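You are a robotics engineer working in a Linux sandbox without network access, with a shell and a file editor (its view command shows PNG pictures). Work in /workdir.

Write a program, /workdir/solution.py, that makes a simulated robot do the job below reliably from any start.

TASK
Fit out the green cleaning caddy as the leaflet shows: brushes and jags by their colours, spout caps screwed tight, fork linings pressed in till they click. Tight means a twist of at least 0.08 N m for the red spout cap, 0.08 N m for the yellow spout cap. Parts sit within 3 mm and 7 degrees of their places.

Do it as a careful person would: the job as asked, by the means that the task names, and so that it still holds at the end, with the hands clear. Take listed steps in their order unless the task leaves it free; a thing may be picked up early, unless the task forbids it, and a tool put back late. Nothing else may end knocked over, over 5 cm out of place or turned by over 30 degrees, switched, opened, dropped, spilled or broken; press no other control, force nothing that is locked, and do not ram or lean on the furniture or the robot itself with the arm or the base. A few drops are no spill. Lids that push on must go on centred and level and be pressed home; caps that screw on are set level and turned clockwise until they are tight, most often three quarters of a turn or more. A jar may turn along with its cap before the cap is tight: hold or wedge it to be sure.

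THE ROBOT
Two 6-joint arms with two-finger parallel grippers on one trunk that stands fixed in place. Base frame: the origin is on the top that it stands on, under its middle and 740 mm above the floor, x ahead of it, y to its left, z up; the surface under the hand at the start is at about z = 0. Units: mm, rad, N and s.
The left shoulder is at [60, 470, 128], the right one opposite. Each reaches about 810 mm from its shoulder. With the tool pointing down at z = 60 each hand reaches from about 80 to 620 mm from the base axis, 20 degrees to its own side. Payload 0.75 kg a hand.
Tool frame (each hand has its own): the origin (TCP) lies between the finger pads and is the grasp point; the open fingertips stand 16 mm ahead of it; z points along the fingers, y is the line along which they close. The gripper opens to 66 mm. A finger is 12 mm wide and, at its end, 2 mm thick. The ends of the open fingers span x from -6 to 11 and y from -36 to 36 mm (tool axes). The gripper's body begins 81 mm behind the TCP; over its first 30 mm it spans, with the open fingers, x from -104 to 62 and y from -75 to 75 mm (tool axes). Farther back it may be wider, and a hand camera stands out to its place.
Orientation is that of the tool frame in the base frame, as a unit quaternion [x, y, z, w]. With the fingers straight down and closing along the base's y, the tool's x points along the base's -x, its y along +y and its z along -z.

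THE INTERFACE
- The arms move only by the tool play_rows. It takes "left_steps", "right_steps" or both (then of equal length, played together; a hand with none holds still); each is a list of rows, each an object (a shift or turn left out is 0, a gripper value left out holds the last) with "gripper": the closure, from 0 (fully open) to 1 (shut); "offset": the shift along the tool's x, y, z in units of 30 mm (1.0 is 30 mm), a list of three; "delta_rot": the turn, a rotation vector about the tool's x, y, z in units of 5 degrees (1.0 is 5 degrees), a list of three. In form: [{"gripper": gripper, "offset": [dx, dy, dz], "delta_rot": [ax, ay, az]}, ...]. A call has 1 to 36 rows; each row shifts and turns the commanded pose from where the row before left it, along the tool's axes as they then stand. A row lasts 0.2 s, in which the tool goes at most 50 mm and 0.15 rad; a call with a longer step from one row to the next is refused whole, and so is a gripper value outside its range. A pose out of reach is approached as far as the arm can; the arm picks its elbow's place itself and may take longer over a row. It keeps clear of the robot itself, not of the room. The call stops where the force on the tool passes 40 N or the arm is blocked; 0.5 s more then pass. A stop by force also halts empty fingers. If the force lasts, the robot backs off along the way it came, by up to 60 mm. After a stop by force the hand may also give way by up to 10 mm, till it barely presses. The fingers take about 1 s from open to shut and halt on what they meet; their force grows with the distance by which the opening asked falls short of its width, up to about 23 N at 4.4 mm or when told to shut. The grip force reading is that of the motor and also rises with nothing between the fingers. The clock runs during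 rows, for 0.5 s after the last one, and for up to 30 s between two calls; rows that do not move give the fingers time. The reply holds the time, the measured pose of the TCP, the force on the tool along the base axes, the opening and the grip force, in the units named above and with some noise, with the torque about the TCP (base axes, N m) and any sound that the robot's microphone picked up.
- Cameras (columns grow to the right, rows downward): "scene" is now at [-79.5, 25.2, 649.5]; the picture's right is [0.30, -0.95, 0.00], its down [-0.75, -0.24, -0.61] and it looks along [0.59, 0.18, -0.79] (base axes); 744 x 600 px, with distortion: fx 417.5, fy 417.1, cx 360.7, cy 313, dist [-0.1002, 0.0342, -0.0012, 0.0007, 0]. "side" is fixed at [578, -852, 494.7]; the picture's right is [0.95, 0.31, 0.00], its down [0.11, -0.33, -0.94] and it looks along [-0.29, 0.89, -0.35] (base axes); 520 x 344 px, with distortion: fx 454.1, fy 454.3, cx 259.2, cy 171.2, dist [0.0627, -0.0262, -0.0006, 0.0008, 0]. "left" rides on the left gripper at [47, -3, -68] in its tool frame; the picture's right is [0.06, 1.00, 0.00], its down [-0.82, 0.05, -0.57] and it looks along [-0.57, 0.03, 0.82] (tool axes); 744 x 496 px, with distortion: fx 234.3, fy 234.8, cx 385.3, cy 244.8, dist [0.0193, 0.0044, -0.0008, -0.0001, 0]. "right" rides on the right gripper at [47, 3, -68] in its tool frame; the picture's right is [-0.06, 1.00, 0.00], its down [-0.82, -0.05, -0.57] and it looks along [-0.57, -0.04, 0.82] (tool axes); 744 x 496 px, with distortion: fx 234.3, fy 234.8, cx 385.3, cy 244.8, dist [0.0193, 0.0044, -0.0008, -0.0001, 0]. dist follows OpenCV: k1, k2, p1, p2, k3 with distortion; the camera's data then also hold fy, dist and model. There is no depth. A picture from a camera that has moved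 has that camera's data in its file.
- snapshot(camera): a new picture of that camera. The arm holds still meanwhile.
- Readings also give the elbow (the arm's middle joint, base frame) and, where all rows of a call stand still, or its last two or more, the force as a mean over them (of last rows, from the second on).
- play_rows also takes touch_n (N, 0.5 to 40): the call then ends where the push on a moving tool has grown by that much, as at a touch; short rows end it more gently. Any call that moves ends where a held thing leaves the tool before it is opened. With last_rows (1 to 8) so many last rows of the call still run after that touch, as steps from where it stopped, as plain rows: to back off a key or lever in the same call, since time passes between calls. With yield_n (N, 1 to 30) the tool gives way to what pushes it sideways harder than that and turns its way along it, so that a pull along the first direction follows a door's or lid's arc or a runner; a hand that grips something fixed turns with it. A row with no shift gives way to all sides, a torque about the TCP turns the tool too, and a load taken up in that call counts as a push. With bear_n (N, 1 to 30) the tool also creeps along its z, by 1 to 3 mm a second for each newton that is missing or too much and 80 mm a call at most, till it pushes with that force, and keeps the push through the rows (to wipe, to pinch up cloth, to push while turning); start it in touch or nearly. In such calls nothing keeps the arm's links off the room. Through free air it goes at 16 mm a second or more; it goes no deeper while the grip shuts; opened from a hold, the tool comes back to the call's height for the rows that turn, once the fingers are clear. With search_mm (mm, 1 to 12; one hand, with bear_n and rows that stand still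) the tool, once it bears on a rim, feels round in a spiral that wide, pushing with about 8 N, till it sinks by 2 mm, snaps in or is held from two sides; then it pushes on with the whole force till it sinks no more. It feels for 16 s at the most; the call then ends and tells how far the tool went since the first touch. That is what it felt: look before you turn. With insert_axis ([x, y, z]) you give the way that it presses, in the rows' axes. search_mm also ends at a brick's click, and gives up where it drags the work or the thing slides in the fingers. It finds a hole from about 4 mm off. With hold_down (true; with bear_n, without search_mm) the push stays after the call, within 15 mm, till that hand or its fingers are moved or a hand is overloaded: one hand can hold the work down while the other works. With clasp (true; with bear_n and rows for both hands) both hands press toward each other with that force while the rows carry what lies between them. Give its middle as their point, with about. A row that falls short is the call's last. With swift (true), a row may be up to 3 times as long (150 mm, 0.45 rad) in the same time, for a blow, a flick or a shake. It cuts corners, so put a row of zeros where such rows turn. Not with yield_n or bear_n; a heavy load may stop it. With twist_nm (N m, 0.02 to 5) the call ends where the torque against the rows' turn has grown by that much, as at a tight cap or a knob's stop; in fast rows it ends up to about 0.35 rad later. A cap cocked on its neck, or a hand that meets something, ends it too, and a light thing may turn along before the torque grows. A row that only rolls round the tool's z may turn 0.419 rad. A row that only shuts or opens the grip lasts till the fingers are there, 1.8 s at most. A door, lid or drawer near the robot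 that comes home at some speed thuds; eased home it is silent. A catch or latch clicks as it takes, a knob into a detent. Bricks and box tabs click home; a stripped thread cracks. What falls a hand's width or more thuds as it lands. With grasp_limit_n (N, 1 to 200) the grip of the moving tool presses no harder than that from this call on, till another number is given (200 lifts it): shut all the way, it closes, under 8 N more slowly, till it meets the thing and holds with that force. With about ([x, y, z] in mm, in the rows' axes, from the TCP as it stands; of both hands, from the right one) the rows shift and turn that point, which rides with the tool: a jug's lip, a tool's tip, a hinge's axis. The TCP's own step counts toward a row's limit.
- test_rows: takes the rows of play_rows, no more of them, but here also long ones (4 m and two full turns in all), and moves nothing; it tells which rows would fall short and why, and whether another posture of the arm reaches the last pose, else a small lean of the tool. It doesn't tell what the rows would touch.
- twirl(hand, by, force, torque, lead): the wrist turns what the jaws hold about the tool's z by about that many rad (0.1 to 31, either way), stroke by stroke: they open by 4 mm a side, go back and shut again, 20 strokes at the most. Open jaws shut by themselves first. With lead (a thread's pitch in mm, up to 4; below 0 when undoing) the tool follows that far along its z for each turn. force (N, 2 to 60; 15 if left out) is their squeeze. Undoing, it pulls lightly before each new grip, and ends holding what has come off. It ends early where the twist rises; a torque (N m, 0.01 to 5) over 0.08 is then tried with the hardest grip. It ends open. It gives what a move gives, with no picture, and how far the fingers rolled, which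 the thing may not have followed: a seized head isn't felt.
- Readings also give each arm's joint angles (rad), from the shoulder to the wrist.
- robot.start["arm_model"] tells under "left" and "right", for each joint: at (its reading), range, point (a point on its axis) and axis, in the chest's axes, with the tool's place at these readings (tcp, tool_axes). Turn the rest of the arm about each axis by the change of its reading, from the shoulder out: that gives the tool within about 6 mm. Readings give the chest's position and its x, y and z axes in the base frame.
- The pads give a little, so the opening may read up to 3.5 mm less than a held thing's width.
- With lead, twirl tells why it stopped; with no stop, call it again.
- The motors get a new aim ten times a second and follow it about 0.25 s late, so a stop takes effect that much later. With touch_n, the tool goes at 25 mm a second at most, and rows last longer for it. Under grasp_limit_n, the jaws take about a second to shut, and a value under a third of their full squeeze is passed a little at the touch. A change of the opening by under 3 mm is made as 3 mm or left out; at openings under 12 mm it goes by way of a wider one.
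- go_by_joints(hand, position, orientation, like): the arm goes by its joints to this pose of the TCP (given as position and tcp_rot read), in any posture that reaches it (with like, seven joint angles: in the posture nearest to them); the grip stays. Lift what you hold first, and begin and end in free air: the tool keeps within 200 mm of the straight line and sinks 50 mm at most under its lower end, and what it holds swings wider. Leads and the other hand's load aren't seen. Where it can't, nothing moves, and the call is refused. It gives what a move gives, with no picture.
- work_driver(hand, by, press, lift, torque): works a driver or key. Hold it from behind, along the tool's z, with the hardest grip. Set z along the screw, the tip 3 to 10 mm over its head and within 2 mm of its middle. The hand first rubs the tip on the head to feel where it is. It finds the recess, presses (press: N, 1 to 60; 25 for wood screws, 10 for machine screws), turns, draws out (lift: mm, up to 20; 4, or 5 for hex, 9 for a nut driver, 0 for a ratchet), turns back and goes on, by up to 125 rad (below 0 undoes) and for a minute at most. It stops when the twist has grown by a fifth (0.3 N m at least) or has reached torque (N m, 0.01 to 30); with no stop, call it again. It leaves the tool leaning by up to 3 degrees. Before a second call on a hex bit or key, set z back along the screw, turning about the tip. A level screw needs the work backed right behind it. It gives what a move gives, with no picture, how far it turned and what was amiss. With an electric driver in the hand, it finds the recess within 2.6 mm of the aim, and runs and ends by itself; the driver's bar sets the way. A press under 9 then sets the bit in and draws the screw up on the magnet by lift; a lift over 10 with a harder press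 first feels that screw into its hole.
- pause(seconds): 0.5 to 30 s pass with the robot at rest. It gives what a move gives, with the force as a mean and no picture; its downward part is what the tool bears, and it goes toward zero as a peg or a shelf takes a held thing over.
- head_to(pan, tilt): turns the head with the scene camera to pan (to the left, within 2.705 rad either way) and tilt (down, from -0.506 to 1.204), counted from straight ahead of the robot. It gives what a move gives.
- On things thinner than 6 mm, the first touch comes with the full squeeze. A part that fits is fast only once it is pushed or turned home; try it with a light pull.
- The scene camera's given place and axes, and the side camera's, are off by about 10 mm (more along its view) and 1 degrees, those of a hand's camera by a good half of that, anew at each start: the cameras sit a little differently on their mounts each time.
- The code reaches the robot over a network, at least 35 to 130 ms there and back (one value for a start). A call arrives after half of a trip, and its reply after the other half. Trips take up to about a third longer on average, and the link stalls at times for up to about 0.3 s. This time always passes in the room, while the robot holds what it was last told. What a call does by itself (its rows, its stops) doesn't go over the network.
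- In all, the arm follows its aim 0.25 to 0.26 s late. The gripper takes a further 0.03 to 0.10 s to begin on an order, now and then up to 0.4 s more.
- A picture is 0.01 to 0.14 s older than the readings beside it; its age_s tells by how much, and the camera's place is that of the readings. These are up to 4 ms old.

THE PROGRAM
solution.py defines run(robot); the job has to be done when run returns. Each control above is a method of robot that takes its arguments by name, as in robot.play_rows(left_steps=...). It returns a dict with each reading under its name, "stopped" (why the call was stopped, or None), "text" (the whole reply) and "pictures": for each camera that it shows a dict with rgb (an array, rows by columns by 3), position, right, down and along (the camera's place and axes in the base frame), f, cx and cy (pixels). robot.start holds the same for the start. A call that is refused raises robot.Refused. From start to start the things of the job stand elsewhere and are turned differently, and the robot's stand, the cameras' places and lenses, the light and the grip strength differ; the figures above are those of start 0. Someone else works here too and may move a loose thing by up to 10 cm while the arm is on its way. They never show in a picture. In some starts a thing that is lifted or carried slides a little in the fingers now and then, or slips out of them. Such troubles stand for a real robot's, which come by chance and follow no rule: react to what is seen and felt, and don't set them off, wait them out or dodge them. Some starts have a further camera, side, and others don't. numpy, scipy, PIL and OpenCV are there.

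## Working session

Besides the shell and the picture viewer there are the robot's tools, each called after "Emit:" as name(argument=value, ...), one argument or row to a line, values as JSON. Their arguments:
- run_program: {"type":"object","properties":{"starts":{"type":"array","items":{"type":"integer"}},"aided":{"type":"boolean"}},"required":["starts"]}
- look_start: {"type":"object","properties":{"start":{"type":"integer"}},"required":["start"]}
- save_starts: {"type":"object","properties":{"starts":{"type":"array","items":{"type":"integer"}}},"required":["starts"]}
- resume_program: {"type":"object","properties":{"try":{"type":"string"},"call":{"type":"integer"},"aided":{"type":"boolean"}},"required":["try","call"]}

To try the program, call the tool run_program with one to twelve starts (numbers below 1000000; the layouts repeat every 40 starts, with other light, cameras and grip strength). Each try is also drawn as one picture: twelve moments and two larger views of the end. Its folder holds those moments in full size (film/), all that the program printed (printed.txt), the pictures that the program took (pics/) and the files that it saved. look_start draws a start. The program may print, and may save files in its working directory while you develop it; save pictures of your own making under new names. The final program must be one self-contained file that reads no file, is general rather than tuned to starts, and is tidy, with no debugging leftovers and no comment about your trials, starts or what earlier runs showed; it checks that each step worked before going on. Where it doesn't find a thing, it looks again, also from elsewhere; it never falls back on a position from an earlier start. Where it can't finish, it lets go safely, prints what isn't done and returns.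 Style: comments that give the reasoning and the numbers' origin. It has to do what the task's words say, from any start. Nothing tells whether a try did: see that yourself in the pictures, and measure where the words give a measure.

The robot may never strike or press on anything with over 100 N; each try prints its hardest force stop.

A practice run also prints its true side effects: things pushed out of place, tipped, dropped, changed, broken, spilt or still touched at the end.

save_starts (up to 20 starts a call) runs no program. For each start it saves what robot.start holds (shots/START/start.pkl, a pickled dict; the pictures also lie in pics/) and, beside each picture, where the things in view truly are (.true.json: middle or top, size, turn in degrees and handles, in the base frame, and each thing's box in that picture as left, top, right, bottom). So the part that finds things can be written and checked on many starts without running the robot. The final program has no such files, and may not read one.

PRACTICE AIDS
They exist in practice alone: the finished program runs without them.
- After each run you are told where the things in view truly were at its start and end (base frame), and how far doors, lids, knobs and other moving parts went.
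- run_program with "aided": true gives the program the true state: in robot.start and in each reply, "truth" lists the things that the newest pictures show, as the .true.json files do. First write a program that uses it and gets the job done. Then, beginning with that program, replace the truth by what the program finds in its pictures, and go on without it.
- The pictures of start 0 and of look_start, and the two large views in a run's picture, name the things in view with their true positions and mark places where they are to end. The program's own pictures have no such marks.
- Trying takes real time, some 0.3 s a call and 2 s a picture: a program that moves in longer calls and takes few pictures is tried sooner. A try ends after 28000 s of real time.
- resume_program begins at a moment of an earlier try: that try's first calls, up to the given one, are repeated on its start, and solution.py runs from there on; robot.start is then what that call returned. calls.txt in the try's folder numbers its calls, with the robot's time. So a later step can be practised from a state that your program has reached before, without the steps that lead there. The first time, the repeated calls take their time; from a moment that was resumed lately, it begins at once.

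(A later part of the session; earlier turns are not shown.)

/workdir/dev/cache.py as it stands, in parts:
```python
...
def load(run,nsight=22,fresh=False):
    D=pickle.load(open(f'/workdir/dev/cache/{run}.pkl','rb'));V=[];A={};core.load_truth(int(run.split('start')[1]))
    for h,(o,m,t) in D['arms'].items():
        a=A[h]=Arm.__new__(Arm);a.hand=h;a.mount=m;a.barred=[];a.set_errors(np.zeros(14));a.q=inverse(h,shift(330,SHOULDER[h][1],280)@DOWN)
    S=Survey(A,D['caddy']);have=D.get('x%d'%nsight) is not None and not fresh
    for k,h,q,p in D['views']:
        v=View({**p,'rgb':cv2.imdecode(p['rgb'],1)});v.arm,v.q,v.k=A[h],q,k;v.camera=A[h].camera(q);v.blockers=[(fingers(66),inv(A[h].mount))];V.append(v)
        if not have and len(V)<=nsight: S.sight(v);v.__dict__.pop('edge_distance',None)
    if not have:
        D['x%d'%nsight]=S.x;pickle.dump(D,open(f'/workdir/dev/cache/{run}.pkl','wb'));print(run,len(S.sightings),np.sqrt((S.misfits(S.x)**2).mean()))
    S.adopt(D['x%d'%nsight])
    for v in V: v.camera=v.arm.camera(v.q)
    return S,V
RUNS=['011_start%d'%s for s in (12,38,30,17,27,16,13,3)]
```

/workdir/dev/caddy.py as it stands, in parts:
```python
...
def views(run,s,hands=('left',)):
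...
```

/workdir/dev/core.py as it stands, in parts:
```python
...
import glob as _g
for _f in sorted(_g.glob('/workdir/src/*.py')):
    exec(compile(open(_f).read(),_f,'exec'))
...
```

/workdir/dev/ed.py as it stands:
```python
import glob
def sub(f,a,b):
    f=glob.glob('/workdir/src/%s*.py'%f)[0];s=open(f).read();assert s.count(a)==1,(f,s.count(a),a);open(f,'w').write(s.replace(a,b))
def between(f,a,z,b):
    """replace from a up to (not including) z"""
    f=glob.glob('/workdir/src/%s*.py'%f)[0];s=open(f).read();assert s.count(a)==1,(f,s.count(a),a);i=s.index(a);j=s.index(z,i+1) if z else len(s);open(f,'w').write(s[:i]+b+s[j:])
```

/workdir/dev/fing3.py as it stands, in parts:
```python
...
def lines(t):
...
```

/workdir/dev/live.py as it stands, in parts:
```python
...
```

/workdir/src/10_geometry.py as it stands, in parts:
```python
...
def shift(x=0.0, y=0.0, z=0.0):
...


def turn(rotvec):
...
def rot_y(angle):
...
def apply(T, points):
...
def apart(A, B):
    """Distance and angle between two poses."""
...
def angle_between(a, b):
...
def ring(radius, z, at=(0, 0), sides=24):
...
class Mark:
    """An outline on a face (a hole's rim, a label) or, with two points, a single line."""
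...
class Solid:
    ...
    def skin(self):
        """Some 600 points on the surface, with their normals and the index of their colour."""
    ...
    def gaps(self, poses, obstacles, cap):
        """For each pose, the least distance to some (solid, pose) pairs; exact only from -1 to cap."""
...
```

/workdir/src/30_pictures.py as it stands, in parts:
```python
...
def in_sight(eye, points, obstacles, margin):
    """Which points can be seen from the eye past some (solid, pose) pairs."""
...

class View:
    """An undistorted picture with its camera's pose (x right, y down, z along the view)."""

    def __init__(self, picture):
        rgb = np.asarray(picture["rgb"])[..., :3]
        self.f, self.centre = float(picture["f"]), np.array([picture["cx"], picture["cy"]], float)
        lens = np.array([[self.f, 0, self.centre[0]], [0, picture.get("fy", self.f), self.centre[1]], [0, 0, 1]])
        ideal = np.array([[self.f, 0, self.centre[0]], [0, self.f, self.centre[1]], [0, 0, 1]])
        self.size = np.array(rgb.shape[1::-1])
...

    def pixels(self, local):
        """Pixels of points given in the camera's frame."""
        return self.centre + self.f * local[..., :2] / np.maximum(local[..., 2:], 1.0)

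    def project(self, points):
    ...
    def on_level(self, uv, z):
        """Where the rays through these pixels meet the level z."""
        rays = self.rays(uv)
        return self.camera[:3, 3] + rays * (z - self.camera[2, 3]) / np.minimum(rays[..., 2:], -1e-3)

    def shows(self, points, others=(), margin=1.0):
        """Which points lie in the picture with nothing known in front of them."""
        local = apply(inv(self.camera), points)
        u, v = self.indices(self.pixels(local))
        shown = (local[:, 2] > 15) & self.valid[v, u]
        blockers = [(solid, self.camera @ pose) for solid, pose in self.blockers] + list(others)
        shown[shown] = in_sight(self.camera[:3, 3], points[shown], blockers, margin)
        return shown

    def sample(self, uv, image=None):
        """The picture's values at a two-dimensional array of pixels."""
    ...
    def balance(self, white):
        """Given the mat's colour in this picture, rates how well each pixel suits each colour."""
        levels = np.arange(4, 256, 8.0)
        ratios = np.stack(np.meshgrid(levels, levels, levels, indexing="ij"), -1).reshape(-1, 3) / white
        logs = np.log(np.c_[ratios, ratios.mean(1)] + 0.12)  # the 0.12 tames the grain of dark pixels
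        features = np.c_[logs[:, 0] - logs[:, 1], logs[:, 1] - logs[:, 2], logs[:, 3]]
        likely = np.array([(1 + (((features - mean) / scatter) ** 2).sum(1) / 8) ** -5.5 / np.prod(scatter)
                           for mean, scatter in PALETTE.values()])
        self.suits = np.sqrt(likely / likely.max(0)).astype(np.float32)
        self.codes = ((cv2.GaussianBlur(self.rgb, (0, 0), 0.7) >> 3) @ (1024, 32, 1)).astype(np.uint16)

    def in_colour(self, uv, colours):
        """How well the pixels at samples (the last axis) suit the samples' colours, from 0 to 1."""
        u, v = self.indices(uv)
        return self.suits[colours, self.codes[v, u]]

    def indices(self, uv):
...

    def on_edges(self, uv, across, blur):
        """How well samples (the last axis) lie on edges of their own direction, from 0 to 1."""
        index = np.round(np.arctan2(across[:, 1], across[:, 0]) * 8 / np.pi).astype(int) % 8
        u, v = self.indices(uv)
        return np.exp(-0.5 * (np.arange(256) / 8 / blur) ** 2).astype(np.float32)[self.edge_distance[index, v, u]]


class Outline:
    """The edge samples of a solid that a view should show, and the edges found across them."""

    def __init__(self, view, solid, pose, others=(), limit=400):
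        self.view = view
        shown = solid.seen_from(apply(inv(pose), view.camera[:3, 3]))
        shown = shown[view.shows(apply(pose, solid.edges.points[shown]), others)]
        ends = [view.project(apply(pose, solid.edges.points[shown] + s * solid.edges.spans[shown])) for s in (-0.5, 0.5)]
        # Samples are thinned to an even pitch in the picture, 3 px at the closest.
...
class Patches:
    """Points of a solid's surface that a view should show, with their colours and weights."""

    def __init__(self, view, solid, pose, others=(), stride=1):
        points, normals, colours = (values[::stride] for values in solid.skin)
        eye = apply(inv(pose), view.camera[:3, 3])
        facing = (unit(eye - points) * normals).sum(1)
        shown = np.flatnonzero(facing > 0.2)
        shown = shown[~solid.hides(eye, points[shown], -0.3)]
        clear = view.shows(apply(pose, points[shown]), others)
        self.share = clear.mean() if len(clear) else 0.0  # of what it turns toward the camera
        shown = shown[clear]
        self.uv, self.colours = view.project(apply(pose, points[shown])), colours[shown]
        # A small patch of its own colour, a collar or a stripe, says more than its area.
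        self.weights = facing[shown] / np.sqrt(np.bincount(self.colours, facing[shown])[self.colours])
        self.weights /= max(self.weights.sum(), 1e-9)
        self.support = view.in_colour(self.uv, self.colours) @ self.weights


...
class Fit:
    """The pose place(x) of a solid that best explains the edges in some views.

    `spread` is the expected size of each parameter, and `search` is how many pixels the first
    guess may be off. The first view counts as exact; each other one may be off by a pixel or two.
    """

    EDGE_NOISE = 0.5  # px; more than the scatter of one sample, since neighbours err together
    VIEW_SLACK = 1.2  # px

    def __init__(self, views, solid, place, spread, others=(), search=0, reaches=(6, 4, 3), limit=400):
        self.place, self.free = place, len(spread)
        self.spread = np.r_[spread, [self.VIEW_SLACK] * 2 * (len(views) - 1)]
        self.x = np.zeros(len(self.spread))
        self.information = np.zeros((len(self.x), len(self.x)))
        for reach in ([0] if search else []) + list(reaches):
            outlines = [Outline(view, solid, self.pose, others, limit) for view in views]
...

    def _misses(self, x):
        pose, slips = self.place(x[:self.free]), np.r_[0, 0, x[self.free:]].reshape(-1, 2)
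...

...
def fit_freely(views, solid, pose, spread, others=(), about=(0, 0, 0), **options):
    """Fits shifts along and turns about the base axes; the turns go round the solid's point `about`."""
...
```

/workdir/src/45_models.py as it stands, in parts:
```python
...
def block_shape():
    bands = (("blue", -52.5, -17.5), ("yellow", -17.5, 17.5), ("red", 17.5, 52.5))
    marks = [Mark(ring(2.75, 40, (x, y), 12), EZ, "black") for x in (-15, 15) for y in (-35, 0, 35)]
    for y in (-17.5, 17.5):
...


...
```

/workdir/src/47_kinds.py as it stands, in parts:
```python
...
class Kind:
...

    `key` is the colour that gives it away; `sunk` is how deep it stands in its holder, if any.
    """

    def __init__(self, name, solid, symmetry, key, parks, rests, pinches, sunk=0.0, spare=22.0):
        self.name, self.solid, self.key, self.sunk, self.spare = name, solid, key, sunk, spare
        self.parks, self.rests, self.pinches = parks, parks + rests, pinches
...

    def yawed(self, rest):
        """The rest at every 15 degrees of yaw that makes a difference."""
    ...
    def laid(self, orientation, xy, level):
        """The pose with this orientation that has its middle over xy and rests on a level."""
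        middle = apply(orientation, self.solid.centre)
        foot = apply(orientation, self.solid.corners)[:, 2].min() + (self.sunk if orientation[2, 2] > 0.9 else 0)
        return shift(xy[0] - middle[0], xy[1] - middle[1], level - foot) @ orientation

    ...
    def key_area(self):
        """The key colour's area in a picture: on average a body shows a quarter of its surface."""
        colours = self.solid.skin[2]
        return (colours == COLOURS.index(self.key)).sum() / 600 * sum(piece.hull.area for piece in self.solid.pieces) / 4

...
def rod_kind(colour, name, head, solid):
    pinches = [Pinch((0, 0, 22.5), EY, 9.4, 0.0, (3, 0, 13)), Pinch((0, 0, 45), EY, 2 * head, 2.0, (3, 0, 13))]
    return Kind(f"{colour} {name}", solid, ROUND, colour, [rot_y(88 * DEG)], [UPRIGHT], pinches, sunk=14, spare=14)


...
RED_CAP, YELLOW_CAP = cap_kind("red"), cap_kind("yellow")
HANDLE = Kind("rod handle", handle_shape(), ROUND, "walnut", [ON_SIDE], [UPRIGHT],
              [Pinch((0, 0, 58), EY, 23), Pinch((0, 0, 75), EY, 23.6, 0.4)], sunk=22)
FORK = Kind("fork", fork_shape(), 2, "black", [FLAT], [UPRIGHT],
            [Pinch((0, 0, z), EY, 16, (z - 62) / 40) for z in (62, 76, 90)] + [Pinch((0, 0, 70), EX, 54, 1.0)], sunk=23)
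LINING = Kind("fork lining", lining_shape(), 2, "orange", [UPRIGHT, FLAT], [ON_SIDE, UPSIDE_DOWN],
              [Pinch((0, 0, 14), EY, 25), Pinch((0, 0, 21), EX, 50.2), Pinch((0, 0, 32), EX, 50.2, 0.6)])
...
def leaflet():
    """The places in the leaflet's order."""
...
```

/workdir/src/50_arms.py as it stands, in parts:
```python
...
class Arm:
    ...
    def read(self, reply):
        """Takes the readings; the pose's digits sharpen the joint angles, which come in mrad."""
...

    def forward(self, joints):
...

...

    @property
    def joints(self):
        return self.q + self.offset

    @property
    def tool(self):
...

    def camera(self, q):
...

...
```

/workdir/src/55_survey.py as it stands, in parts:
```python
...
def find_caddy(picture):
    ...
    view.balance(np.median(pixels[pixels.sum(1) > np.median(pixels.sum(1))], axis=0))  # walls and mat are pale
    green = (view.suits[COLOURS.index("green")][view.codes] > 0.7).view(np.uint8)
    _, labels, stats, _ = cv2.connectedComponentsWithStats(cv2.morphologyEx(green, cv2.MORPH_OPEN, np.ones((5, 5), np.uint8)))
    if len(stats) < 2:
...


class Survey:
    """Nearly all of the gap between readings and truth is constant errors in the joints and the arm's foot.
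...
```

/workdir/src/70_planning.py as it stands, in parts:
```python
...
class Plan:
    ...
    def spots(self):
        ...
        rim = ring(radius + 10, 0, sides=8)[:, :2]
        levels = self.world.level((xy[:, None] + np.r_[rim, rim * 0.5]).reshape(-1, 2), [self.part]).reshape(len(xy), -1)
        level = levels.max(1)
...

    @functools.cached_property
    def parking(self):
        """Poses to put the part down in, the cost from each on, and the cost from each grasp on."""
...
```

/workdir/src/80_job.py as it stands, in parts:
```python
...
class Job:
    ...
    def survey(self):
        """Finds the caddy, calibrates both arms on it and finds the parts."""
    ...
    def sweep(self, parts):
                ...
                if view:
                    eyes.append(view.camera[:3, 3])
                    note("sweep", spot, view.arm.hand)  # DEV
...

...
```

View /workdir/start0/pics/000_scene.png

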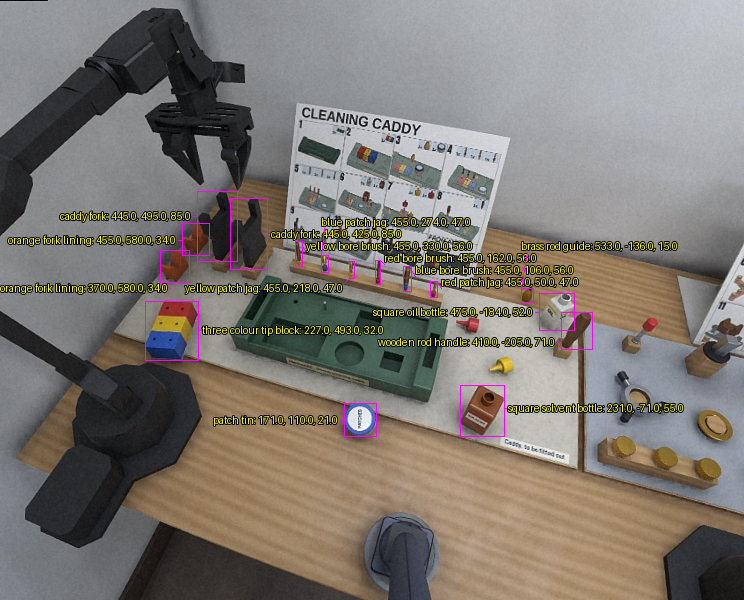

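```bash
cd /workdir && cat > /tmp/e.py <<'EOF'
import sys; sys.path.insert(0,'/workdir/dev')
from ed import *
# ---- pictures: lighter views
between('30','class View:','    def pixels(self, local):','''@functools.lru_cache(maxsize=4)
def undistortion(size, f, fy, cx, cy, *dist):
    """Where each pixel of the ideal picture lies in the real one, and which ones lie well inside it."""
    lens, ideal = (np.array([[f, 0, cx], [0, vertical, cy], [0, 0, 1]]) for vertical in (fy, f))
    xs, ys = cv2.initUndistortRectifyMap(lens, np.array(dist), None, ideal, size, cv2.CV_32FC1)
    return xs, ys, (np.minimum(xs, ys) > 3) & (xs < size[0] - 4) & (ys < size[1] - 4)


@functools.lru_cache(maxsize=4)
def edge_distance(view):
    """For each of 8 directions, every pixel's distance to the nearest edge running that way."""
    smooth = cv2.GaussianBlur(view.rgb.astype(np.float32), (0, 0), 0.8)
    dx, dy = (cv2.Sobel(smooth, cv2.CV_32F, *d, scale=0.25) for d in ((1, 0), (0, 1)))
    ones = np.ones((1, 3))
    xx, yy, xy, light = (cv2.transform(image, ones) for image in (dx * dx, dy * dy, dx * dy, smooth))
    normal = 0.5 * np.arctan2(2 * xy, xx - yy)
    contrast = 1000 * np.sqrt(xx + yy) / (light / 3 + 40)
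    thin = cv2.Canny(*((contrast * f(normal)).astype(np.int16) for f in (np.cos, np.sin)), 50, 80, L2gradient=True)
    on_edge = np.nonzero((thin > 0) & view.valid)
    maps = np.ones((8,) + thin.shape, np.uint8)
    for rounded in (np.floor, np.ceil):
        maps[(rounded(normal[on_edge] * 8 / np.pi).astype(int) % 8, *on_edge)] = 0
    return np.array([cv2.convertScaleAbs(cv2.distanceTransform(m, cv2.DIST_L2, 3), alpha=8) for m in maps])  # in 1/8 px


class View:
    """An undistorted picture with its camera's pose (x right, y down, z along the view)."""

    def __init__(self, picture):
        rgb = np.asarray(picture["rgb"])[..., :3]
        self.f, self.centre = float(picture["f"]), np.array([picture["cx"], picture["cy"]], float)
        self.size = rgb.shape[1::-1]
        xs, ys, self.valid = undistortion(self.size, self.f, picture.get("fy", self.f), *self.centre, *picture.get("dist", np.zeros(5)))
        self.rgb = cv2.remap(rgb, xs, ys, cv2.INTER_CUBIC, borderMode=cv2.BORDER_REPLICATE)
        axes = np.array([picture["right"], picture["down"], picture["along"]], float).T
        self.camera = shift(*picture["position"])
        self.camera[:3, :3] = Rotation.from_matrix(axes).as_matrix()
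        self.blockers = []  # (solid, pose in the camera's frame) of what rides with the camera

    @property
    def eye(self):
        return self.camera[:3, 3]

''')
between('30','    @functools.cached_property\n    def edge_distance','    def on_edges','')
sub('30','[self.edge_distance[index, v, u]]','[edge_distance(self)[index, v, u]]')
sub('30','self.suits = np.sqrt(likely / likely.max(0)).astype(np.float32)','self.suits = np.sqrt(likely / likely.max(0)).astype(np.float16)')
sub('30','''        return self.suits[colours, self.codes[v, u]]
''','''        return self.suits[colours, self.codes[v, u]].astype(np.float32)

    def mask(self, colour):
        """The pixels that clearly have this colour."""
        return (self.suits[COLOURS.index(colour)] > 0.7).view(np.uint8)[self.codes]
''')
sub('55','green = (view.suits[COLOURS.index("green")][view.codes] > 0.7).view(np.uint8)\n    _, labels, stats, _ = cv2.connectedComponentsWithStats(cv2.morphologyEx(green, cv2.MORPH_OPEN, np.ones((5, 5), np.uint8)))',
 'green = cv2.morphologyEx(view.mask("green"), cv2.MORPH_OPEN, np.ones((5, 5), np.uint8))\n    _, labels, stats, _ = cv2.connectedComponentsWithStats(green)')
sub('30','def __init__(self, view, solid, pose, others=(), stride=1):','def __init__(self, view, solid, pose, others=(), stride=1, slip=0):')
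sub('30','view.project(apply(pose, points[shown])), colours[shown]','view.project(apply(pose, points[shown])) + slip, colours[shown]')
sub('30','VIEW_SLACK = 1.2  # px','VIEW_SLACK = 2.0  # px')
sub('30','''    def _misses(self, x):''','''    @property
    def slips(self):
        return np.r_[0, 0, self.x[self.free:]].reshape(-1, 2)

    def _misses(self, x):''')
sub('30','''class Outline:''','''def in_the_way(views, centre, radius, obstacles):
    """Those of some (solid, pose) pairs that may hide a part of this ball in one of the views."""
    points = np.vstack([np.linspace(centre, view.eye, 25) for view in views])
    return [(solid, pose) for solid, pose in obstacles if solid.distance(apply(inv(pose), points)).min() < radius + 8]


class Outline:''')
import re,glob
for f in glob.glob('/workdir/src/*.py'):
    s=open(f).read();s=s.replace('view.camera[:3, 3]','view.eye').replace('other.camera[:3, 3]','other.eye')
    if '30_' in f:
        s=s.replace('return self.camera[:3, 3] + rays','return self.eye + rays').replace('in_sight(self.camera[:3, 3],','in_sight(self.eye,')
    open(f,'w').write(s)
# ---- kinds: sockets
sub('47','`key` is the colour that gives it away; `sunk` is how deep it stands in its holder, if any.','`key` is the colour that gives it away; it may stand `sunk` deep in one of the holders\' `sockets`.')
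sub('47','pinches, sunk=0.0, spare=22.0):\n        self.name, self.solid, self.key, self.sunk, self.spare = name, solid, key, sunk, spare',
 'pinches, sockets=(), sunk=0.0, spare=22.0):\n        self.name, self.solid, self.key, self.sockets, self.sunk, self.spare = name, solid, key, sockets, sunk, spare')
sub('47','[:, 2].min() + (self.sunk if orientation[2, 2] > 0.9 else 0)','[:, 2].min()')
sub('47','[rot_y(88 * DEG)], [UPRIGHT], pinches, sunk=14, spare=14)','[rot_y(88 * DEG)], [], pinches, RACK_SOCKETS, 14, spare=14)')
sub('47','[ON_SIDE], [UPRIGHT],\n              [Pinch((0, 0, 58), EY, 23), Pinch((0, 0, 75), EY, 23.6, 0.4)], sunk=22)','[ON_SIDE], [],\n              [Pinch((0, 0, 58), EY, 23), Pinch((0, 0, 75), EY, 23.6, 0.4)], [HANDLE_SOCKET], 22)')
sub('47','[Pinch((0, 0, 70), EX, 54, 1.0)], sunk=23)','[Pinch((0, 0, 70), EX, 54, 1.0)],\n            FORK_SOCKETS, 23)')
sub('45','Mark(ring(2.75, 40, (x, y), 12), EZ, "black")','Mark(ring(2.75, 40, (x, y), 12), EZ)')
EOF
python3 /tmp/e.py
cat > src/60_world.py <<'EOF'
# ======================================================================================
# What is known of the bench, and finding parts in pictures
# ======================================================================================

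class Part:
    def __init__(self, kind):
        self.kind = kind
        self.pose = None  # None while it is lost or in a hand
        self.views = []  # the latest pictures that show it at this pose
        self.leaning = False  # it rests on an edge or on something else, not on a level
        self.place = None  # where it has been fitted

    @property
    def middle(self):
        return apply(self.pose, self.kind.solid.centre)


FOUND, SURE = 0.6, 0.75  # scores of true matches lie between 0.7 and 0.95, those of false ones mostly under 0.55
Match = collections.namedtuple("Match", "score pose leaning views")
NO_MATCH = Match(0.0, None, False, [])


def best_of(matches):
    return max(matches, key=lambda match: match.score, default=NO_MATCH)


class World:
    def __init__(self, survey, places):
        self.survey, self.places = survey, places
        self.parts = [Part(place.kind) for place in places]
        self.surveyed = False

    @property
    def caddy(self):
        return self.survey.caddy

    def ground(self):
        return [(solid, self.caddy) for solid in (TABLE, MAT_SHAPE)]

    def things(self, without=()):
        """What stands on the ground."""
        parts = [(part.kind.solid, part.pose) for part in self.parts if part.pose is not None and part not in without]
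        return [(solid, self.caddy) for solid in [CADDY] + HOLDERS] + parts

    def room(self):
        return [(solid, self.caddy) for solid in LEAFLETS + [OTHER_KIT, WALLS]] + [(solid, np.eye(4)) for solid in ROBOT_PARTS]

    def obstacles(self, without=()):
        return self.ground() + self.things(without) + self.room()

    def hazards(self, without=()):
        """The obstacles and, until the parts have been found, all the space that they might fill."""
        return self.obstacles(without) + ([] if self.surveyed else [(UNSEEN, self.caddy)])

    def level(self, xy):
        """The height of the ground, a fixture or a fitted part; minus infinity off the table."""
        levels = np.full(len(xy), -np.inf)
        for solid, pose in self.ground() + self.things([part for part in self.parts if not part.place]):
            if np.linalg.norm(xy - apply(pose, solid.centre)[:2], axis=1).min() < solid.radius:
                levels = np.max([levels] + [piece.top(xy, pose) for piece in solid.pieces], axis=0)
        return levels

    def prepare(self, view):
        """Takes the light's colour from the bare mat and table, and readies the view for colours."""
        grid = np.mgrid[-300:420:14, -420:420:14].reshape(2, -1).T
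        on_mat = MAT_SHAPE.distance(np.c_[grid, np.full(len(grid), MAT)]) < 0.1
        points = apply(self.caddy, np.c_[grid, np.where(on_mat, MAT, 0) + 0.5])
        shown = view.shows(points, self.obstacles(), 0)
        colours = view.sample(view.project(points[shown])[None])[0] if shown.any() else view.rgb.reshape(-1, 3)
        if shown.any():
            colours = colours / np.where(on_mat[shown, None], 1, (0.97, 0.81, 0.62))  # the table's wood against the mat
        brightness = colours.mean(1, keepdims=True) + 1
        view.balance(np.median(colours / brightness, axis=0) * np.median(brightness))
        return view

    # ---- rating and fitting a pose

    def best_views(self, part, centre, views, count=3):
        """The views that show most of a place, from close by and from different sides."""
        probes = centre + np.vstack([np.zeros(3), np.eye(3), -np.eye(3)[:2]]) * 0.5 * part.kind.solid.radius
        others, chosen = self.obstacles([part]), []
        worth = np.array([view.shows(probes, others, 0).mean() ** 2 / np.linalg.norm(view.eye - centre) for view in views])
        while len(chosen) < count and worth.max(initial=0) > 1 / 1200:
            chosen.append(views[worth.argmax()])
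            worth *= [min(1, angle_between(view.eye - centre, chosen[-1].eye - centre) / (35 * DEG)) for view in views]
        return chosen

    def rate(self, part, views, pose, leaning, reaches=(6, 4, 3), limit=150):
        """Fits a pose of the part to some views, and rates it from 0 to 1 by edges and colours."""
        solid = part.kind.solid
        others = in_the_way(views, apply(pose, solid.centre), solid.radius + 10, self.obstacles([part]))
        spread = (6, 6, 6, 0.25, 0.25, 0.2) if leaning else (6, 6, 1.5, 0.012, 0.012, 0.2)
        fit = fit_freely(views, solid, pose, spread, others, solid.centre, reaches=reaches, limit=limit)
        patches = [Patches(view, solid, fit.pose, others, 2, slip) for view, slip in zip(views, fit.slips)]
        colour = sum(p.support * p.share for p in patches) / max(sum(p.share for p in patches), 0.4)
        return Match((fit.support + colour) / 2 - 0.03 * leaning, fit.pose, leaning, views)

    def plausible(self, part, match):
        """The match, marked down if it has the part floating or sunk into something."""
        gap = part.kind.solid.gaps(match.pose[None], self.obstacles([part]), 20)[0]
        return match._replace(score=match.score - 0.02 * max(0, abs(gap) - 3))

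    def guesses(self, part, views, xy, span):
        """For each way that the part may lie, where round xy it best matches the pictures."""
        kind, level = part.kind, max(0, self.level(np.array([xy]))[0])
        others = in_the_way(views, (*xy, level), 2 * kind.solid.radius, self.obstacles([part]))
        mm_per_px = np.linalg.norm(views[0].eye - (*xy, level)) / views[0].f
        blur = max(1.5, 0.05 * kind.solid.radius / mm_per_px)  # half a step of yaw moves an edge about that far
        steps = np.arange(-span, span + 1e-6, blur * mm_per_px)
        offsets = np.array([(x, y, 0) for x in steps for y in steps])
        for orientation in (orientation for rest in kind.rests for orientation in kind.yawed(rest)):
            pose, scores, shares = kind.laid(orientation, xy, level), 0, 0
            middle = apply(pose, kind.solid.centre)
            for view in views:
                outline, patches = Outline(view, kind.solid, pose, others, 50), Patches(view, kind.solid, pose, others, 5)
                if patches.share > 0.15 and len(outline.uv) >= 6:
                    moves = (view.project(middle + offsets) - view.project(middle))[:, None]
                    scores += patches.share * (view.on_edges(outline.uv + moves, outline.across, blur).mean(1) +
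                                               view.in_colour(patches.uv + moves, patches.colours) @ patches.weights) / 2
                    shares += patches.share
            if shares:
                yield scores.max() / max(shares, 0.4), shift(*offsets[scores.argmax()]) @ pose, blur

    def locate(self, part, views, xy, span):
        """The best match for the part round xy, however it lies."""
        guesses = sorted(self.guesses(part, views[:2], xy, span), key=lambda guess: -guess[0])[:5]
        if not guesses or guesses[0][0] < 0.35:
            return NO_MATCH
        reaches = np.geomspace(max(5, 2.5 * guesses[0][2]), 3, 3).round().astype(int)
        matches = sorted((self.rate(part, views, pose, False, reaches, 80) for _, pose, _ in guesses), key=lambda m: -m.score)
        levels = self.level(apply(matches[0].pose, part.kind.solid.skin[0][::4])[:, :2])
        if levels.max() - max(0, levels.min()) > 3 or matches[0].score < SURE:
            middle = shift(*apply(matches[0].pose, part.kind.solid.centre))
            starts = [middle @ turn(sign * 0.3 * axis) @ inv(middle) @ matches[0].pose for axis in (EX, EY) for sign in (1, -1)]
            matches += [self.rate(part, views, pose, True, np.r_[reaches[0] + 3, reaches], 80) for pose in starts + [m.pose for m in matches[:3]]]
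        return best_of(self.plausible(part, match) for match in matches)

    # ---- finding parts

    def proposals(self, part, view):
        """Places where the picture shows about as much of the part's key colour as it should, with weights."""
        kind, square = part.kind, np.ones((3, 3), np.uint8)
        if kind.key == "print":  # a white bottle on a pale mat shows by its lettering and its mouth
            grey = cv2.GaussianBlur(cv2.cvtColor(view.rgb, cv2.COLOR_RGB2GRAY), (0, 0), 0.8)
            around = cv2.morphologyEx(grey, cv2.MORPH_CLOSE, np.ones((13, 13), np.uint8))
            pale = cv2.blur(view.mask("pale") * 100, (5, 5)) > 55
            mask, expected = cv2.dilate((pale & (grey < 0.72 * around)).view(np.uint8), square), 250.0
        else:
            mask, expected = cv2.morphologyEx(view.mask(kind.key), cv2.MORPH_OPEN, square), kind.key_area
        _, _, stats, centres = cv2.connectedComponentsWithStats(mask & view.valid)
        rays = view.rays(centres[1:])
        falls = np.minimum(rays[:, 2], -0.01)
        areas = stats[1:, cv2.CC_STAT_AREA] * ((view.eye[2] - 25) / falls / view.f) ** 2 * (rays @ view.camera[:3, 2]) ** 3
        fitting = (falls < -0.3) & (areas > 0.12 * expected) & (areas < 4 * expected)
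        for height in kind.key_heights if fitting.any() else ():
            levels = np.arange(110, -1, -2)
            points = view.eye + rays[fitting, None] * ((levels + height - view.eye[2]) / falls[fitting, None])[..., None]
            landed = levels <= self.level(points[..., :2].reshape(-1, 2)).reshape(-1, len(levels)) + 1
            points = points[np.arange(len(points)), landed.argmax(1)]
            distances = np.linalg.norm(points - view.eye, axis=1)
            good = landed.any(1) & (distances < 520) & view.shows(points, self.obstacles([part]), 0)
            for point, area, distance in zip(points[good], areas[fitting][good], distances[good]):
                yield point[:2], 200 / max(distance, 200) / (1 + np.log(area / expected) ** 2)

    def search(self, part, views):
        """The best match for a part in the holders' free sockets or where its colour shows."""
        kind, best = part.kind, NO_MATCH
        for foot in kind.sockets:
            pose = self.caddy @ shift(*foot)
            chosen = self.best_views(part, apply(pose, kind.solid.centre) + 0.5 * kind.sunk * EZ, views)
            if chosen and not any(other.pose is not None and apart(other.pose, pose)[0] < 15 for other in self.parts):
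                best = best_of([best, self.rate(part, chosen, pose, False)])
                note("    socket", kind.name, foot, "%.2f" % self.rate(part, chosen, pose, False).score)  # DEV
        if best.score > SURE:
            return best
        span = 6 + 0.6 * kind.solid.radius
        found = [(*xy, weight) for view in views for xy, weight in self.proposals(part, view)]
        found = np.array(found).reshape(-1, 3)
        for _ in range(5):
            if best.score > SURE or not len(found):
                break
            close = np.linalg.norm(found[:, None, :2] - found[:, :2], axis=2) < span
            group = close[(close @ found[:, 2]).argmax()]
            xy, weight, found = np.average(found[group, :2], 0, found[group, 2]), found[group, 2].sum(), found[~group]
            chosen = self.best_views(part, np.r_[xy, max(0, self.level(xy[None])[0]) + 0.5 * kind.solid.radius], views)
            match = self.locate(part, chosen, xy, span) if chosen else NO_MATCH
            note("    try", kind.name, xy, "w%.1f n%d %.2f" % (weight, len(chosen), match.score), show(part, match))  # DEV
            best = best_of([best, match])
        return best

    def detect(self, views, parts):
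        """Looks for those of these parts that are lost: big ones first, since they hide and mimic small ones."""
        for needed in (SURE, FOUND):
            for part in sorted(parts, key=lambda part: -part.kind.key_area - part.kind.solid.radius ** 2):
                if part.pose is None:
                    match = self.search(part, views)
                    note("  detect", part.kind.name, "%.2f" % match.score, show(part, match))  # DEV
                    if match.score > needed:
                        _, part.pose, part.leaning, part.views = match
EOF
python3 - <<'EOF'
import sys; sys.path.insert(0,'/workdir/dev')
from ed import *
sub('47','''        colours = self.solid.skin[2]
        return (colours == COLOURS.index(self.key)).sum() / 600 * sum(piece.hull.area for piece in self.solid.pieces) / 4''',
'''        if self.key == "print":
            return 250.0
        keyed = self.solid.skin[2] == COLOURS.index(self.key)
        return keyed.sum() / 600 * sum(piece.hull.area for piece in self.solid.pieces) / 4''')
sub('60','mask, expected = cv2.dilate((pale & (grey < 0.72 * around)).view(np.uint8), square), 250.0','mask = cv2.dilate((pale & (grey < 0.72 * around)).view(np.uint8), square)')
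sub('60','mask, expected = cv2.morphologyEx(view.mask(kind.key), cv2.MORPH_OPEN, square), kind.key_area','mask = cv2.morphologyEx(view.mask(kind.key), cv2.MORPH_OPEN, square)')
sub('60','kind, square = part.kind, np.ones((3, 3), np.uint8)','kind, square, expected = part.kind, np.ones((3, 3), np.uint8), part.kind.key_area')
sub('70',"rim * 0.5]).reshape(-1, 2), [self.part])","rim * 0.5]).reshape(-1, 2))")
EOF
cat > dev/hooks.py <<'EOF'
"""Logging hooks for the DEV lines."""
import time as _time, json as _json, glob as _glob, os as _os, re as _re
ROBOT=[None]; TRUE0=[]; SURVEY=[None]
def note(*a):
    if ROBOT[0] is not None: ROBOT[0].note('%5.0f'%_time.process_time(),*a)
def pose_text(T): return '(%.1f,%.1f,%.1f t%.1f a%d y%.1f)'%(*T[:3,3],np.degrees(np.arccos(min(1,abs(T[2,2])))),np.degrees(np.arctan2(T[1,2],T[0,2])),np.degrees(np.arctan2(-T[0,1],T[1,1])))
_NAMES={'three colour tip block':'tip block','patch tin':'patch tin','brass rod guide':'brass guide','wooden rod handle':'rod handle','caddy fork':'fork','orange fork lining':'fork lining','square solvent bottle':'solvent bottle','square oil bottle':'oil bottle','red spout cap':'red cap','yellow spout cap':'yellow cap'}
for _c in('red','yellow','blue'): _NAMES[_c+' bore brush']=_c+' brush';_NAMES[_c+' patch jag']=_c+' jag'
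def load_truth(s):
    TRUE0[:]=[t for f in _glob.glob(f'/workdir/shots/{s%40}/pics/*.true.json') for t in _json.load(open(f))['things']]
def truth_caddy():
    return shift(310,190+min(t['centre'][1] for t in TRUE0 if t['name']=='caddy fork')-425,0)
_init=Survey.__init__
def _spy(self,*a):
    _init(self,*a);SURVEY[0]=self
Survey.__init__=_spy
def to_true(T): return truth_caddy()@inv(SURVEY[0].caddy)@T
def show(part,m):
    if m.pose is None: return 'none'
    T=to_true(m.pose);c=apply(T,part.kind.solid.centre);T[:3,3]=c;s=pose_text(T)+' lean'*int(bool(m.leaning))+' DOWN'*int(m.pose[2,2]<-.7)
    L=[t for t in list(getattr(ROBOT[0],'truth',None) or [])+TRUE0 if _NAMES.get(t['name'])==part.kind.name]
    if L:
        t=min(L,key=lambda t:np.linalg.norm(c-t['centre']));d=c-t['centre']
        s+=(' err %.1f,%.1f,%.1f t%d'%(*d,t['tilt'])) if np.linalg.norm(d)<30 else ' FAR'
    return s
EOF
sed -i '/^def truth_caddy/,+1d' dev/cache.py; sed -i "s/;v.__dict__.pop('edge_distance',None)//" dev/cache.py
cat > dev/d1.py <<'EOF'
from cache import *
import time
class N:
    def note(s,*a):
        if len(sys.argv)<3 or not str(a[1]).startswith('   '): print(*a)
for r in sys.argv[1:] or RUNS:
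    if not r.isdigit(): continue
    S,V=load('011_start'+r);core.ROBOT[0]=N()
    W=World(S,list(leaflet()));V=V[:22]
    t=time.time()
    for v in V: W.prepare(v)
    W.detect(V,W.parts);print(r,'time',time.time()-t,'lost',[p.kind.name for p in W.parts if p.pose is None])
EOF
cd dev && python3 d1.py 12 2>&1 | cut -c1-170
```

```text
    2     socket fork (135, 235, 14.3) 0.78
    2     socket fork (135, 305, 14.3) 0.75
    2   detect fork 0.78 (443.3,473.3,81.9 t0.6 a-62 y-0.6) err -1.7,-1.7,-3.1 t0
    2     socket fork (135, 305, 14.3) 0.73
    2     try fork [443.23 471.06] w1.7 n3 0.40 (439.5,504.9,45.8 t89.1 a-105 y-24.3) FAR
    3     try fork [155.67 513.32] w1.1 n3 0.37 (102.2,531.3,5.8 t89.9 a129 y-65.5) FAR
    4     try fork [280.19 341.74] w1.0 n3 0.20 (308.3,386.8,47.5 t89.9 a0 y-154.2) FAR
    4     try fork [316.04 430.01] w1.0 n3 0.27 (299.6,405.8,17.0 t89.2 a166 y38.9) FAR
    5     try fork [76.03 21.67] w0.7 n3 0.46 (28.0,12.3,67.3 t1.2 a-46 y59.4) FAR
    5   detect fork 0.73 (442.3,543.3,80.0 t0.5 a-34 y-0.9) err -2.7,-1.7,-5.0 t0
    5     try solvent bottle [584.32 -11.73] w1.5 n2 0.76 (596.0,32.5,22.4 t89.6 a79 y79.9) err 1.0,2.5,-2.6 t86
    5   detect solvent bottle 0.76 (596.0,32.5,22.4 t89.6 a79 y79.9) err 1.0,2.5,-2.6 t86
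    6     try tip block [313.86 502.61] w7.0 n3 0.94 (311.6,500.8,30.2 t0.5 a113 y169.1) DOWN err -0.4,-0.2,-1.8 t0
    6   detect tip block 0.94 (311.6,500.8,30.2 t0.5 a113 y169.1) DOWN err -0.4,-0.2,-1.8 t0
    6     socket rod handle (100.5, -395.3, 15.3) 0.74
    7     try rod handle [ 540.35 -203.58] w0.4 n3 0.00 none
    7     try rod handle [ 367.38 -183.55] w0.2 n3 0.00 none
    7     try rod handle [ 277.14 -183.75] w0.2 n3 0.38 (289.4,-194.1,6.9 t86.4 a-1 y-1.9) lean FAR
    8     try rod handle [504.88 319.4 ] w0.1 n3 0.32 (516.5,316.5,34.1 t87.4 a87 y88.1) lean FAR
    8     try rod handle [ 411.76 -144.43] w0.1 n3 0.31 (424.8,-159.7,52.2 t73.1 a-20 y-21.1) lean err 14.8,-4.7,-18.8 t0
    8   detect rod handle 0.74 (410.2,-155.4,70.9 t0.2 a149 y3.0) err 0.2,-0.4,-0.1 t0
    9     try fork lining [373.21 629.64] w1.3 n3 0.88 (370.5,630.8,30.7 t0.9 a-104 y-0.1) err 0.5,0.8,-3.3 t0
    9   detect fork lining 0.88 (370.5,630.8,30.7 t0.9 a-104 y-0.1) err 0.5,0.8,-3.3 t0
   10     try fork lining [373.21 629.64] w1.3 n2 0.66 (372.9,629.7,34.4 t89.7 a-179 y-179.5) err 2.9,-0.3,0.4 t0
   10     try fork lining [493.45 617.23] w0.8 n1 0.94 (487.5,622.1,20.2 t89.8 a65 y-119.3) err -1.5,1.1,-4.8 t90
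   10   detect fork lining 0.94 (487.5,622.1,20.2 t89.8 a65 y-119.3) err -1.5,1.1,-4.8 t90
   11     try oil bottle [455.45 149.54] w16.3 n3 0.44 (477.3,169.0,47.0 t89.2 a-86 y-86.6) FAR
   11     try oil bottle [452.81 300.51] w12.1 n3 0.48 (477.6,286.6,48.1 t88.9 a-101 y-101.2) FAR
   12     try oil bottle [368.55  81.11] w9.4 n3 0.42 (393.2,47.3,83.3 t86.9 a85 y87.6) lean FAR
   12     try oil bottle [453.34 362.8 ] w9.4 n3 0.44 (473.4,338.4,72.6 t2.8 a158 y44.1) FAR
   13     try oil bottle [468.27  77.62] w9.3 n3 0.53 (471.7,73.5,26.8 t89.3 a88 y88.7) FAR
   13   detect oil bottle 0.53 (471.7,73.5,26.8 t89.3 a88 y88.7) FAR
   13     socket red brush (145, -140, 18.3) 0.43
   13     socket red brush (145, -84, 18.3) 0.51
   13     socket red brush (145, -28, 18.3) 0.75
   13     socket red brush (145, 28, 18.3) 0.30
   13     socket red brush (145, 84, 18.3) 0.29
   13     socket red brush (145, 140, 18.3) 0.59
   14     try red brush [457.51 210.48] w5.2 n3 0.36 (467.3,226.3,34.3 t88.9 a49 y49.6) err 12.3,14.3,-21.7 t0
   14     try red brush [456.56  97.99] w3.5 n3 0.00 none
   15     try red brush [344.69 -80.87] w1.2 n3 0.32 (354.7,-63.0,13.0 t83.0 a75 y75.3) lean FAR
   15   detect red brush 0.75 (454.7,212.2,57.0 t0.2 a24 y-1.0) err -0.3,0.2,1.0 t0
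   15     socket yellow brush (145, -140, 18.3) 0.28
   15     socket yellow brush (145, -84, 18.3) 0.48
   15     socket yellow brush (145, -28, 18.3) 0.56
   15     socket yellow brush (145, 28, 18.3) 0.42
   15     socket yellow brush (145, 84, 18.3) 0.24
   15     socket yellow brush (145, 140, 18.3) 0.67
   15     try yellow brush [456.78 266.42] w5.0 n3 0.31 (461.0,250.0,33.5 t89.0 a-88 y-89.0) FAR
   16     try yellow brush [456.78 377.17] w2.2 n3 0.34 (474.4,354.7,37.5 t86.7 a-48 y-48.1) FAR
   16     try yellow brush [466.36 328.78] w0.7 n3 0.00 none
   17     try yellow brush [377.4  -86.86] w0.3 n3 0.37 (361.8,-98.3,15.3 t87.4 a165 y165.0) FAR
   17     try yellow brush [203.49 -74.14] w0.3 n3 0.43 (194.1,-100.5,18.0 t87.8 a-88 y-88.4) FAR
   17   detect yellow brush 0.67 (455.6,380.4,56.3 t0.8 a-125 y17.8) err 0.6,0.4,0.3 t0
   17     socket blue brush (145, -140, 18.3) 0.26
   17     socket blue brush (145, -84, 18.3) 0.56
   17     socket blue brush (145, -28, 18.3) 0.39
   17     socket blue brush (145, 28, 18.3) 0.21
   17     socket blue brush (145, 84, 18.3) 0.43
   17     socket blue brush (145, 140, 18.3) 0.60
   18     try blue brush [457.08 154.42] w7.8 n3 0.00 none
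   18     try blue brush [456.92 322.1 ] w6.7 n3 0.29 (458.6,311.5,40.0 t87.6 a-91 y-91.3) FAR
   18     try blue brush [151.77  44.08] w0.5 n3 0.00 none
   19     try blue brush [181.24  36.83] w0.3 n3 0.00 none
   19   detect blue brush 0.60 (455.3,380.3,54.6 t0.5 a-163 y6.2) FAR
   19     try patch tin [178.47   9.08] w5.2 n3 0.52 (172.9,12.8,16.3 t10.7 a-7 y-7.7) DOWN err 0.9,-1.2,-4.7 t16
   20     try patch tin [454.07 155.48] w3.6 n3 0.36 (468.6,178.6,55.1 t67.6 a178 y-173.2) lean FAR
   20     try patch tin [453.99 318.81] w3.0 n3 0.47 (474.7,335.4,57.3 t65.4 a0 y6.9) lean FAR
   20     try patch tin [255.88  86.12] w1.5 n3 0.00 none
   21     try patch tin [178.33  39.39] w1.0 n3 0.57 (172.8,12.3,22.1 t10.5 a12 y1.6) lean DOWN err 0.8,-1.7,1.1 t16
   21   detect patch tin 0.57 (172.8,12.3,22.1 t10.5 a12 y1.6) lean DOWN err 0.8,-1.7,1.1 t16
   21     try red cap [344.57 -83.42] w3.5 n3 0.91 (347.7,-76.5,24.8 t89.4 a63 y63.9)
   21   detect red cap 0.91 (347.7,-76.5,24.8 t89.4 a63 y63.9)
   22     try yellow cap [ 385.11 -104.45] w2.0 n3 0.89 (391.9,-100.5,23.7 t89.7 a7 y7.6)
   22   detect yellow cap 0.89 (391.9,-100.5,23.7 t89.7 a7 y7.6)
   22     socket red jag (145, -140, 18.3) 0.74
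   22     socket red jag (145, -84, 18.3) 0.29
   22     socket red jag (145, -28, 18.3) 0.44
   22     socket red jag (145, 28, 18.3) 0.56
   22     socket red jag (145, 84, 18.3) 0.49
   22     socket red jag (145, 140, 18.3) 0.33
   22     try red jag [457.66 210.48] w5.3 n3 0.00 none
   23     try red jag [456.72  98.01] w3.5 n3 0.36 (457.1,91.3,35.5 t87.2 a-77 y-77.7) err 2.1,-8.7,-11.5 t0
   23   detect red jag 0.74 (455.3,99.8,46.4 t0.1 a152 y9.9) err 0.3,-0.2,-0.6 t0
   23     socket blue jag (145, -140, 18.3) 0.39
   23     socket blue jag (145, -84, 18.3) 0.52
   23     socket blue jag (145, -28, 18.3) 0.30
   23     socket blue jag (145, 28, 18.3) 0.46
   23     socket blue jag (145, 84, 18.3) 0.79
   23     socket blue jag (145, 140, 18.3) 0.42
   23   detect blue jag 0.79 (455.0,324.1,47.1 t0.6 a-106 y-12.1) err -0.0,0.1,0.1 t0
   23     socket yellow jag (145, -140, 18.3) 0.54
   23     socket yellow jag (145, -84, 18.3) 0.28
   23     socket yellow jag (145, -28, 18.3) 0.42
   23     socket yellow jag (145, 28, 18.3) 0.78
   23     socket yellow jag (145, 140, 18.3) 0.51
   23   detect yellow jag 0.78 (454.7,267.9,47.1 t0.3 a-6 y-1.9) err -0.3,-0.1,0.1 t0
   24     try brass guide [202.89 -66.42] w3.1 n3 0.73 (200.8,-67.4,26.4 t0.9 a163 y-6.4) err 0.8,-0.4,-0.6 t0
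   25     try brass guide [456.11 251.84] w0.6 n3 0.35 (457.2,268.2,46.4 t0.1 a158 y2.3) FAR
   25     try brass guide [450.07 381.56] w0.5 n3 0.33 (445.8,389.6,40.4 t87.4 a96 y96.2) FAR
   26     try brass guide [449.31 274.52] w0.4 n3 0.39 (457.0,268.7,46.3 t0.7 a129 y-2.5) FAR
   26     try brass guide [496.35 126.74] w0.3 n3 0.00 none
   26   detect brass guide 0.73 (200.8,-67.4,26.4 t0.9 a163 y-6.4) err 0.8,-0.4,-0.6 t0
   26     socket fork (135, 305, 14.3) 0.73
   27     try fork [443.23 471.06] w1.7 n3 0.40 (439.5,504.9,45.8 t89.1 a-105 y-24.3) FAR
   27     try fork [155.67 513.32] w1.1 n3 0.37 (102.2,531.3,5.8 t89.9 a129 y-65.5) FAR
   28     try fork [280.19 341.74] w1.0 n3 0.20 (308.3,386.8,47.5 t89.9 a0 y-154.2) FAR
   29     try fork [316.04 430.01] w1.0 n3 0.34 (318.5,417.7,25.1 t78.5 a-36 y103.3) lean FAR
   29     try fork [76.03 21.67] w0.7 n3 0.46 (28.0,12.3,67.3 t1.2 a-46 y59.4) FAR
   29   detect fork 0.73 (442.3,543.3,80.0 t0.5 a-34 y-0.9) err -2.7,-1.7,-5.0 t0
   29     socket rod handle (100.5, -395.3, 15.3) 0.74
   30     try rod handle [ 540.35 -203.58] w0.4 n3 0.00 none
   30     try rod handle [ 367.38 -183.55] w0.2 n3 0.00 none
   30     try rod handle [ 277.14 -183.75] w0.2 n3 0.38 (289.4,-194.1,6.9 t86.4 a-1 y-1.9) lean FAR
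   31     try rod handle [504.88 319.4 ] w0.1 n3 0.32 (516.5,316.5,34.1 t87.4 a87 y88.1) lean FAR
   31     try rod handle [ 411.76 -144.43] w0.1 n3 0.31 (424.8,-159.7,52.2 t73.1 a-20 y-21.1) lean err 14.8,-4.7,-18.8 t0
   31   detect rod handle 0.74 (410.2,-155.4,70.9 t0.2 a149 y3.0) err 0.2,-0.4,-0.1 t0
   32     try oil bottle [455.45 149.54] w16.3 n3 0.44 (477.3,169.0,47.0 t89.2 a-86 y-86.6) FAR
   33     try oil bottle [452.81 300.51] w12.1 n3 0.54 (482.0,319.4,36.9 t82.7 a86 y89.2) lean FAR
   34     try oil bottle [368.55  81.11] w9.4 n3 0.42 (393.2,47.3,83.3 t86.9 a85 y87.6) lean FAR
   34     try oil bottle [453.34 362.8 ] w9.4 n3 0.51 (481.6,349.9,47.4 t89.6 a88 y88.1) FAR
   35     try oil bottle [468.27  77.62] w9.3 n3 0.53 (471.7,73.5,26.8 t89.3 a88 y88.7) FAR
   35   detect oil bottle 0.54 (482.0,319.4,36.9 t82.7 a86 y89.2) lean FAR
   35     socket red brush (145, -140, 18.3) 0.43
   35     socket red brush (145, -84, 18.3) 0.51
   35     socket red brush (145, -28, 18.3) 0.75
   35     socket red brush (145, 140, 18.3) 0.59
   36     try red brush [457.51 210.48] w5.2 n3 0.36 (467.3,226.3,34.3 t88.9 a49 y49.6) err 12.3,14.3,-21.7 t0
   36     try red brush [456.56  97.99] w3.5 n3 0.00 none
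   36   detect red brush 0.75 (454.7,212.2,57.0 t0.2 a24 y-1.0) err -0.3,0.2,1.0 t0
   36     socket yellow brush (145, -140, 18.3) 0.28
   36     socket yellow brush (145, -84, 18.3) 0.48
   36     socket yellow brush (145, 140, 18.3) 0.67
   37     try yellow brush [456.78 377.17] w2.2 n3 0.33 (473.9,355.3,36.8 t87.2 a-48 y-48.3) FAR
   37     try yellow brush [203.49 -74.14] w0.3 n3 0.43 (194.1,-100.5,18.0 t87.8 a-88 y-88.4) FAR
   37   detect yellow brush 0.67 (455.6,380.4,56.3 t0.8 a-125 y17.8) err 0.6,0.4,0.3 t0
   37     socket blue brush (145, -140, 18.3) 0.26
   37     socket blue brush (145, -84, 18.3) 0.56
   38     try blue brush [457.08 154.42] w7.8 n3 0.00 none
   38     try blue brush [151.77  44.08] w0.5 n3 0.00 none
   38     try blue brush [181.24  36.83] w0.3 n3 0.00 none
   38   detect blue brush 0.56 (454.8,157.6,59.9 t1.1 a77 y-33.0) err -0.2,1.6,3.9 t0
   39     try patch tin [178.47   9.08] w5.2 n3 0.52 (172.9,12.8,16.3 t10.7 a-7 y-7.7) DOWN err 0.9,-1.2,-4.7 t16
   39     try patch tin [454.07 155.48] w3.6 n3 0.38 (463.8,184.1,70.7 t85.4 a178 y-178.1) lean FAR
   39     try patch tin [255.88  86.12] w1.5 n3 0.00 none
   40     try patch tin [448.29 313.2 ] w1.4 n3 0.56 (476.8,300.1,53.6 t64.7 a0 y-3.5) lean FAR
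   41     try patch tin [178.33  39.39] w1.0 n3 0.57 (172.8,12.3,22.1 t10.5 a12 y1.6) lean DOWN err 0.8,-1.7,1.1 t16
   41   detect patch tin 0.57 (172.8,12.3,22.1 t10.5 a12 y1.6) lean DOWN err 0.8,-1.7,1.1 t16
   41     socket red jag (145, -140, 18.3) 0.74
   41     socket red jag (145, -84, 18.3) 0.29
   41     try red jag [456.72  98.01] w3.5 n3 0.36 (457.1,91.3,35.5 t87.2 a-77 y-77.7) err 2.1,-8.7,-11.5 t0
   41   detect red jag 0.74 (455.3,99.8,46.4 t0.1 a152 y9.9) err 0.3,-0.2,-0.6 t0
   42     try brass guide [202.89 -66.42] w3.1 n3 0.73 (200.8,-67.4,26.4 t0.9 a163 y-6.4) err 0.8,-0.4,-0.6 t0
   42     try brass guide [456.11 251.84] w0.6 n3 0.35 (457.2,268.2,46.4 t0.1 a158 y2.3) FAR
   43     try brass guide [450.07 381.56] w0.5 n3 0.36 (450.5,389.8,39.6 t78.4 a108 y108.9) FAR
   44     try brass guide [449.31 274.52] w0.4 n3 0.39 (457.0,268.7,46.3 t0.7 a129 y-2.5) FAR
   44     try brass guide [351.77 406.98] w0.2 n3 0.00 none
   44   detect brass guide 0.73 (200.8,-67.4,26.4 t0.9 a163 y-6.4) err 0.8,-0.4,-0.6 t0
12 time 42.9141309261322 lost ['patch tin', 'blue brush', 'oil bottle']
```

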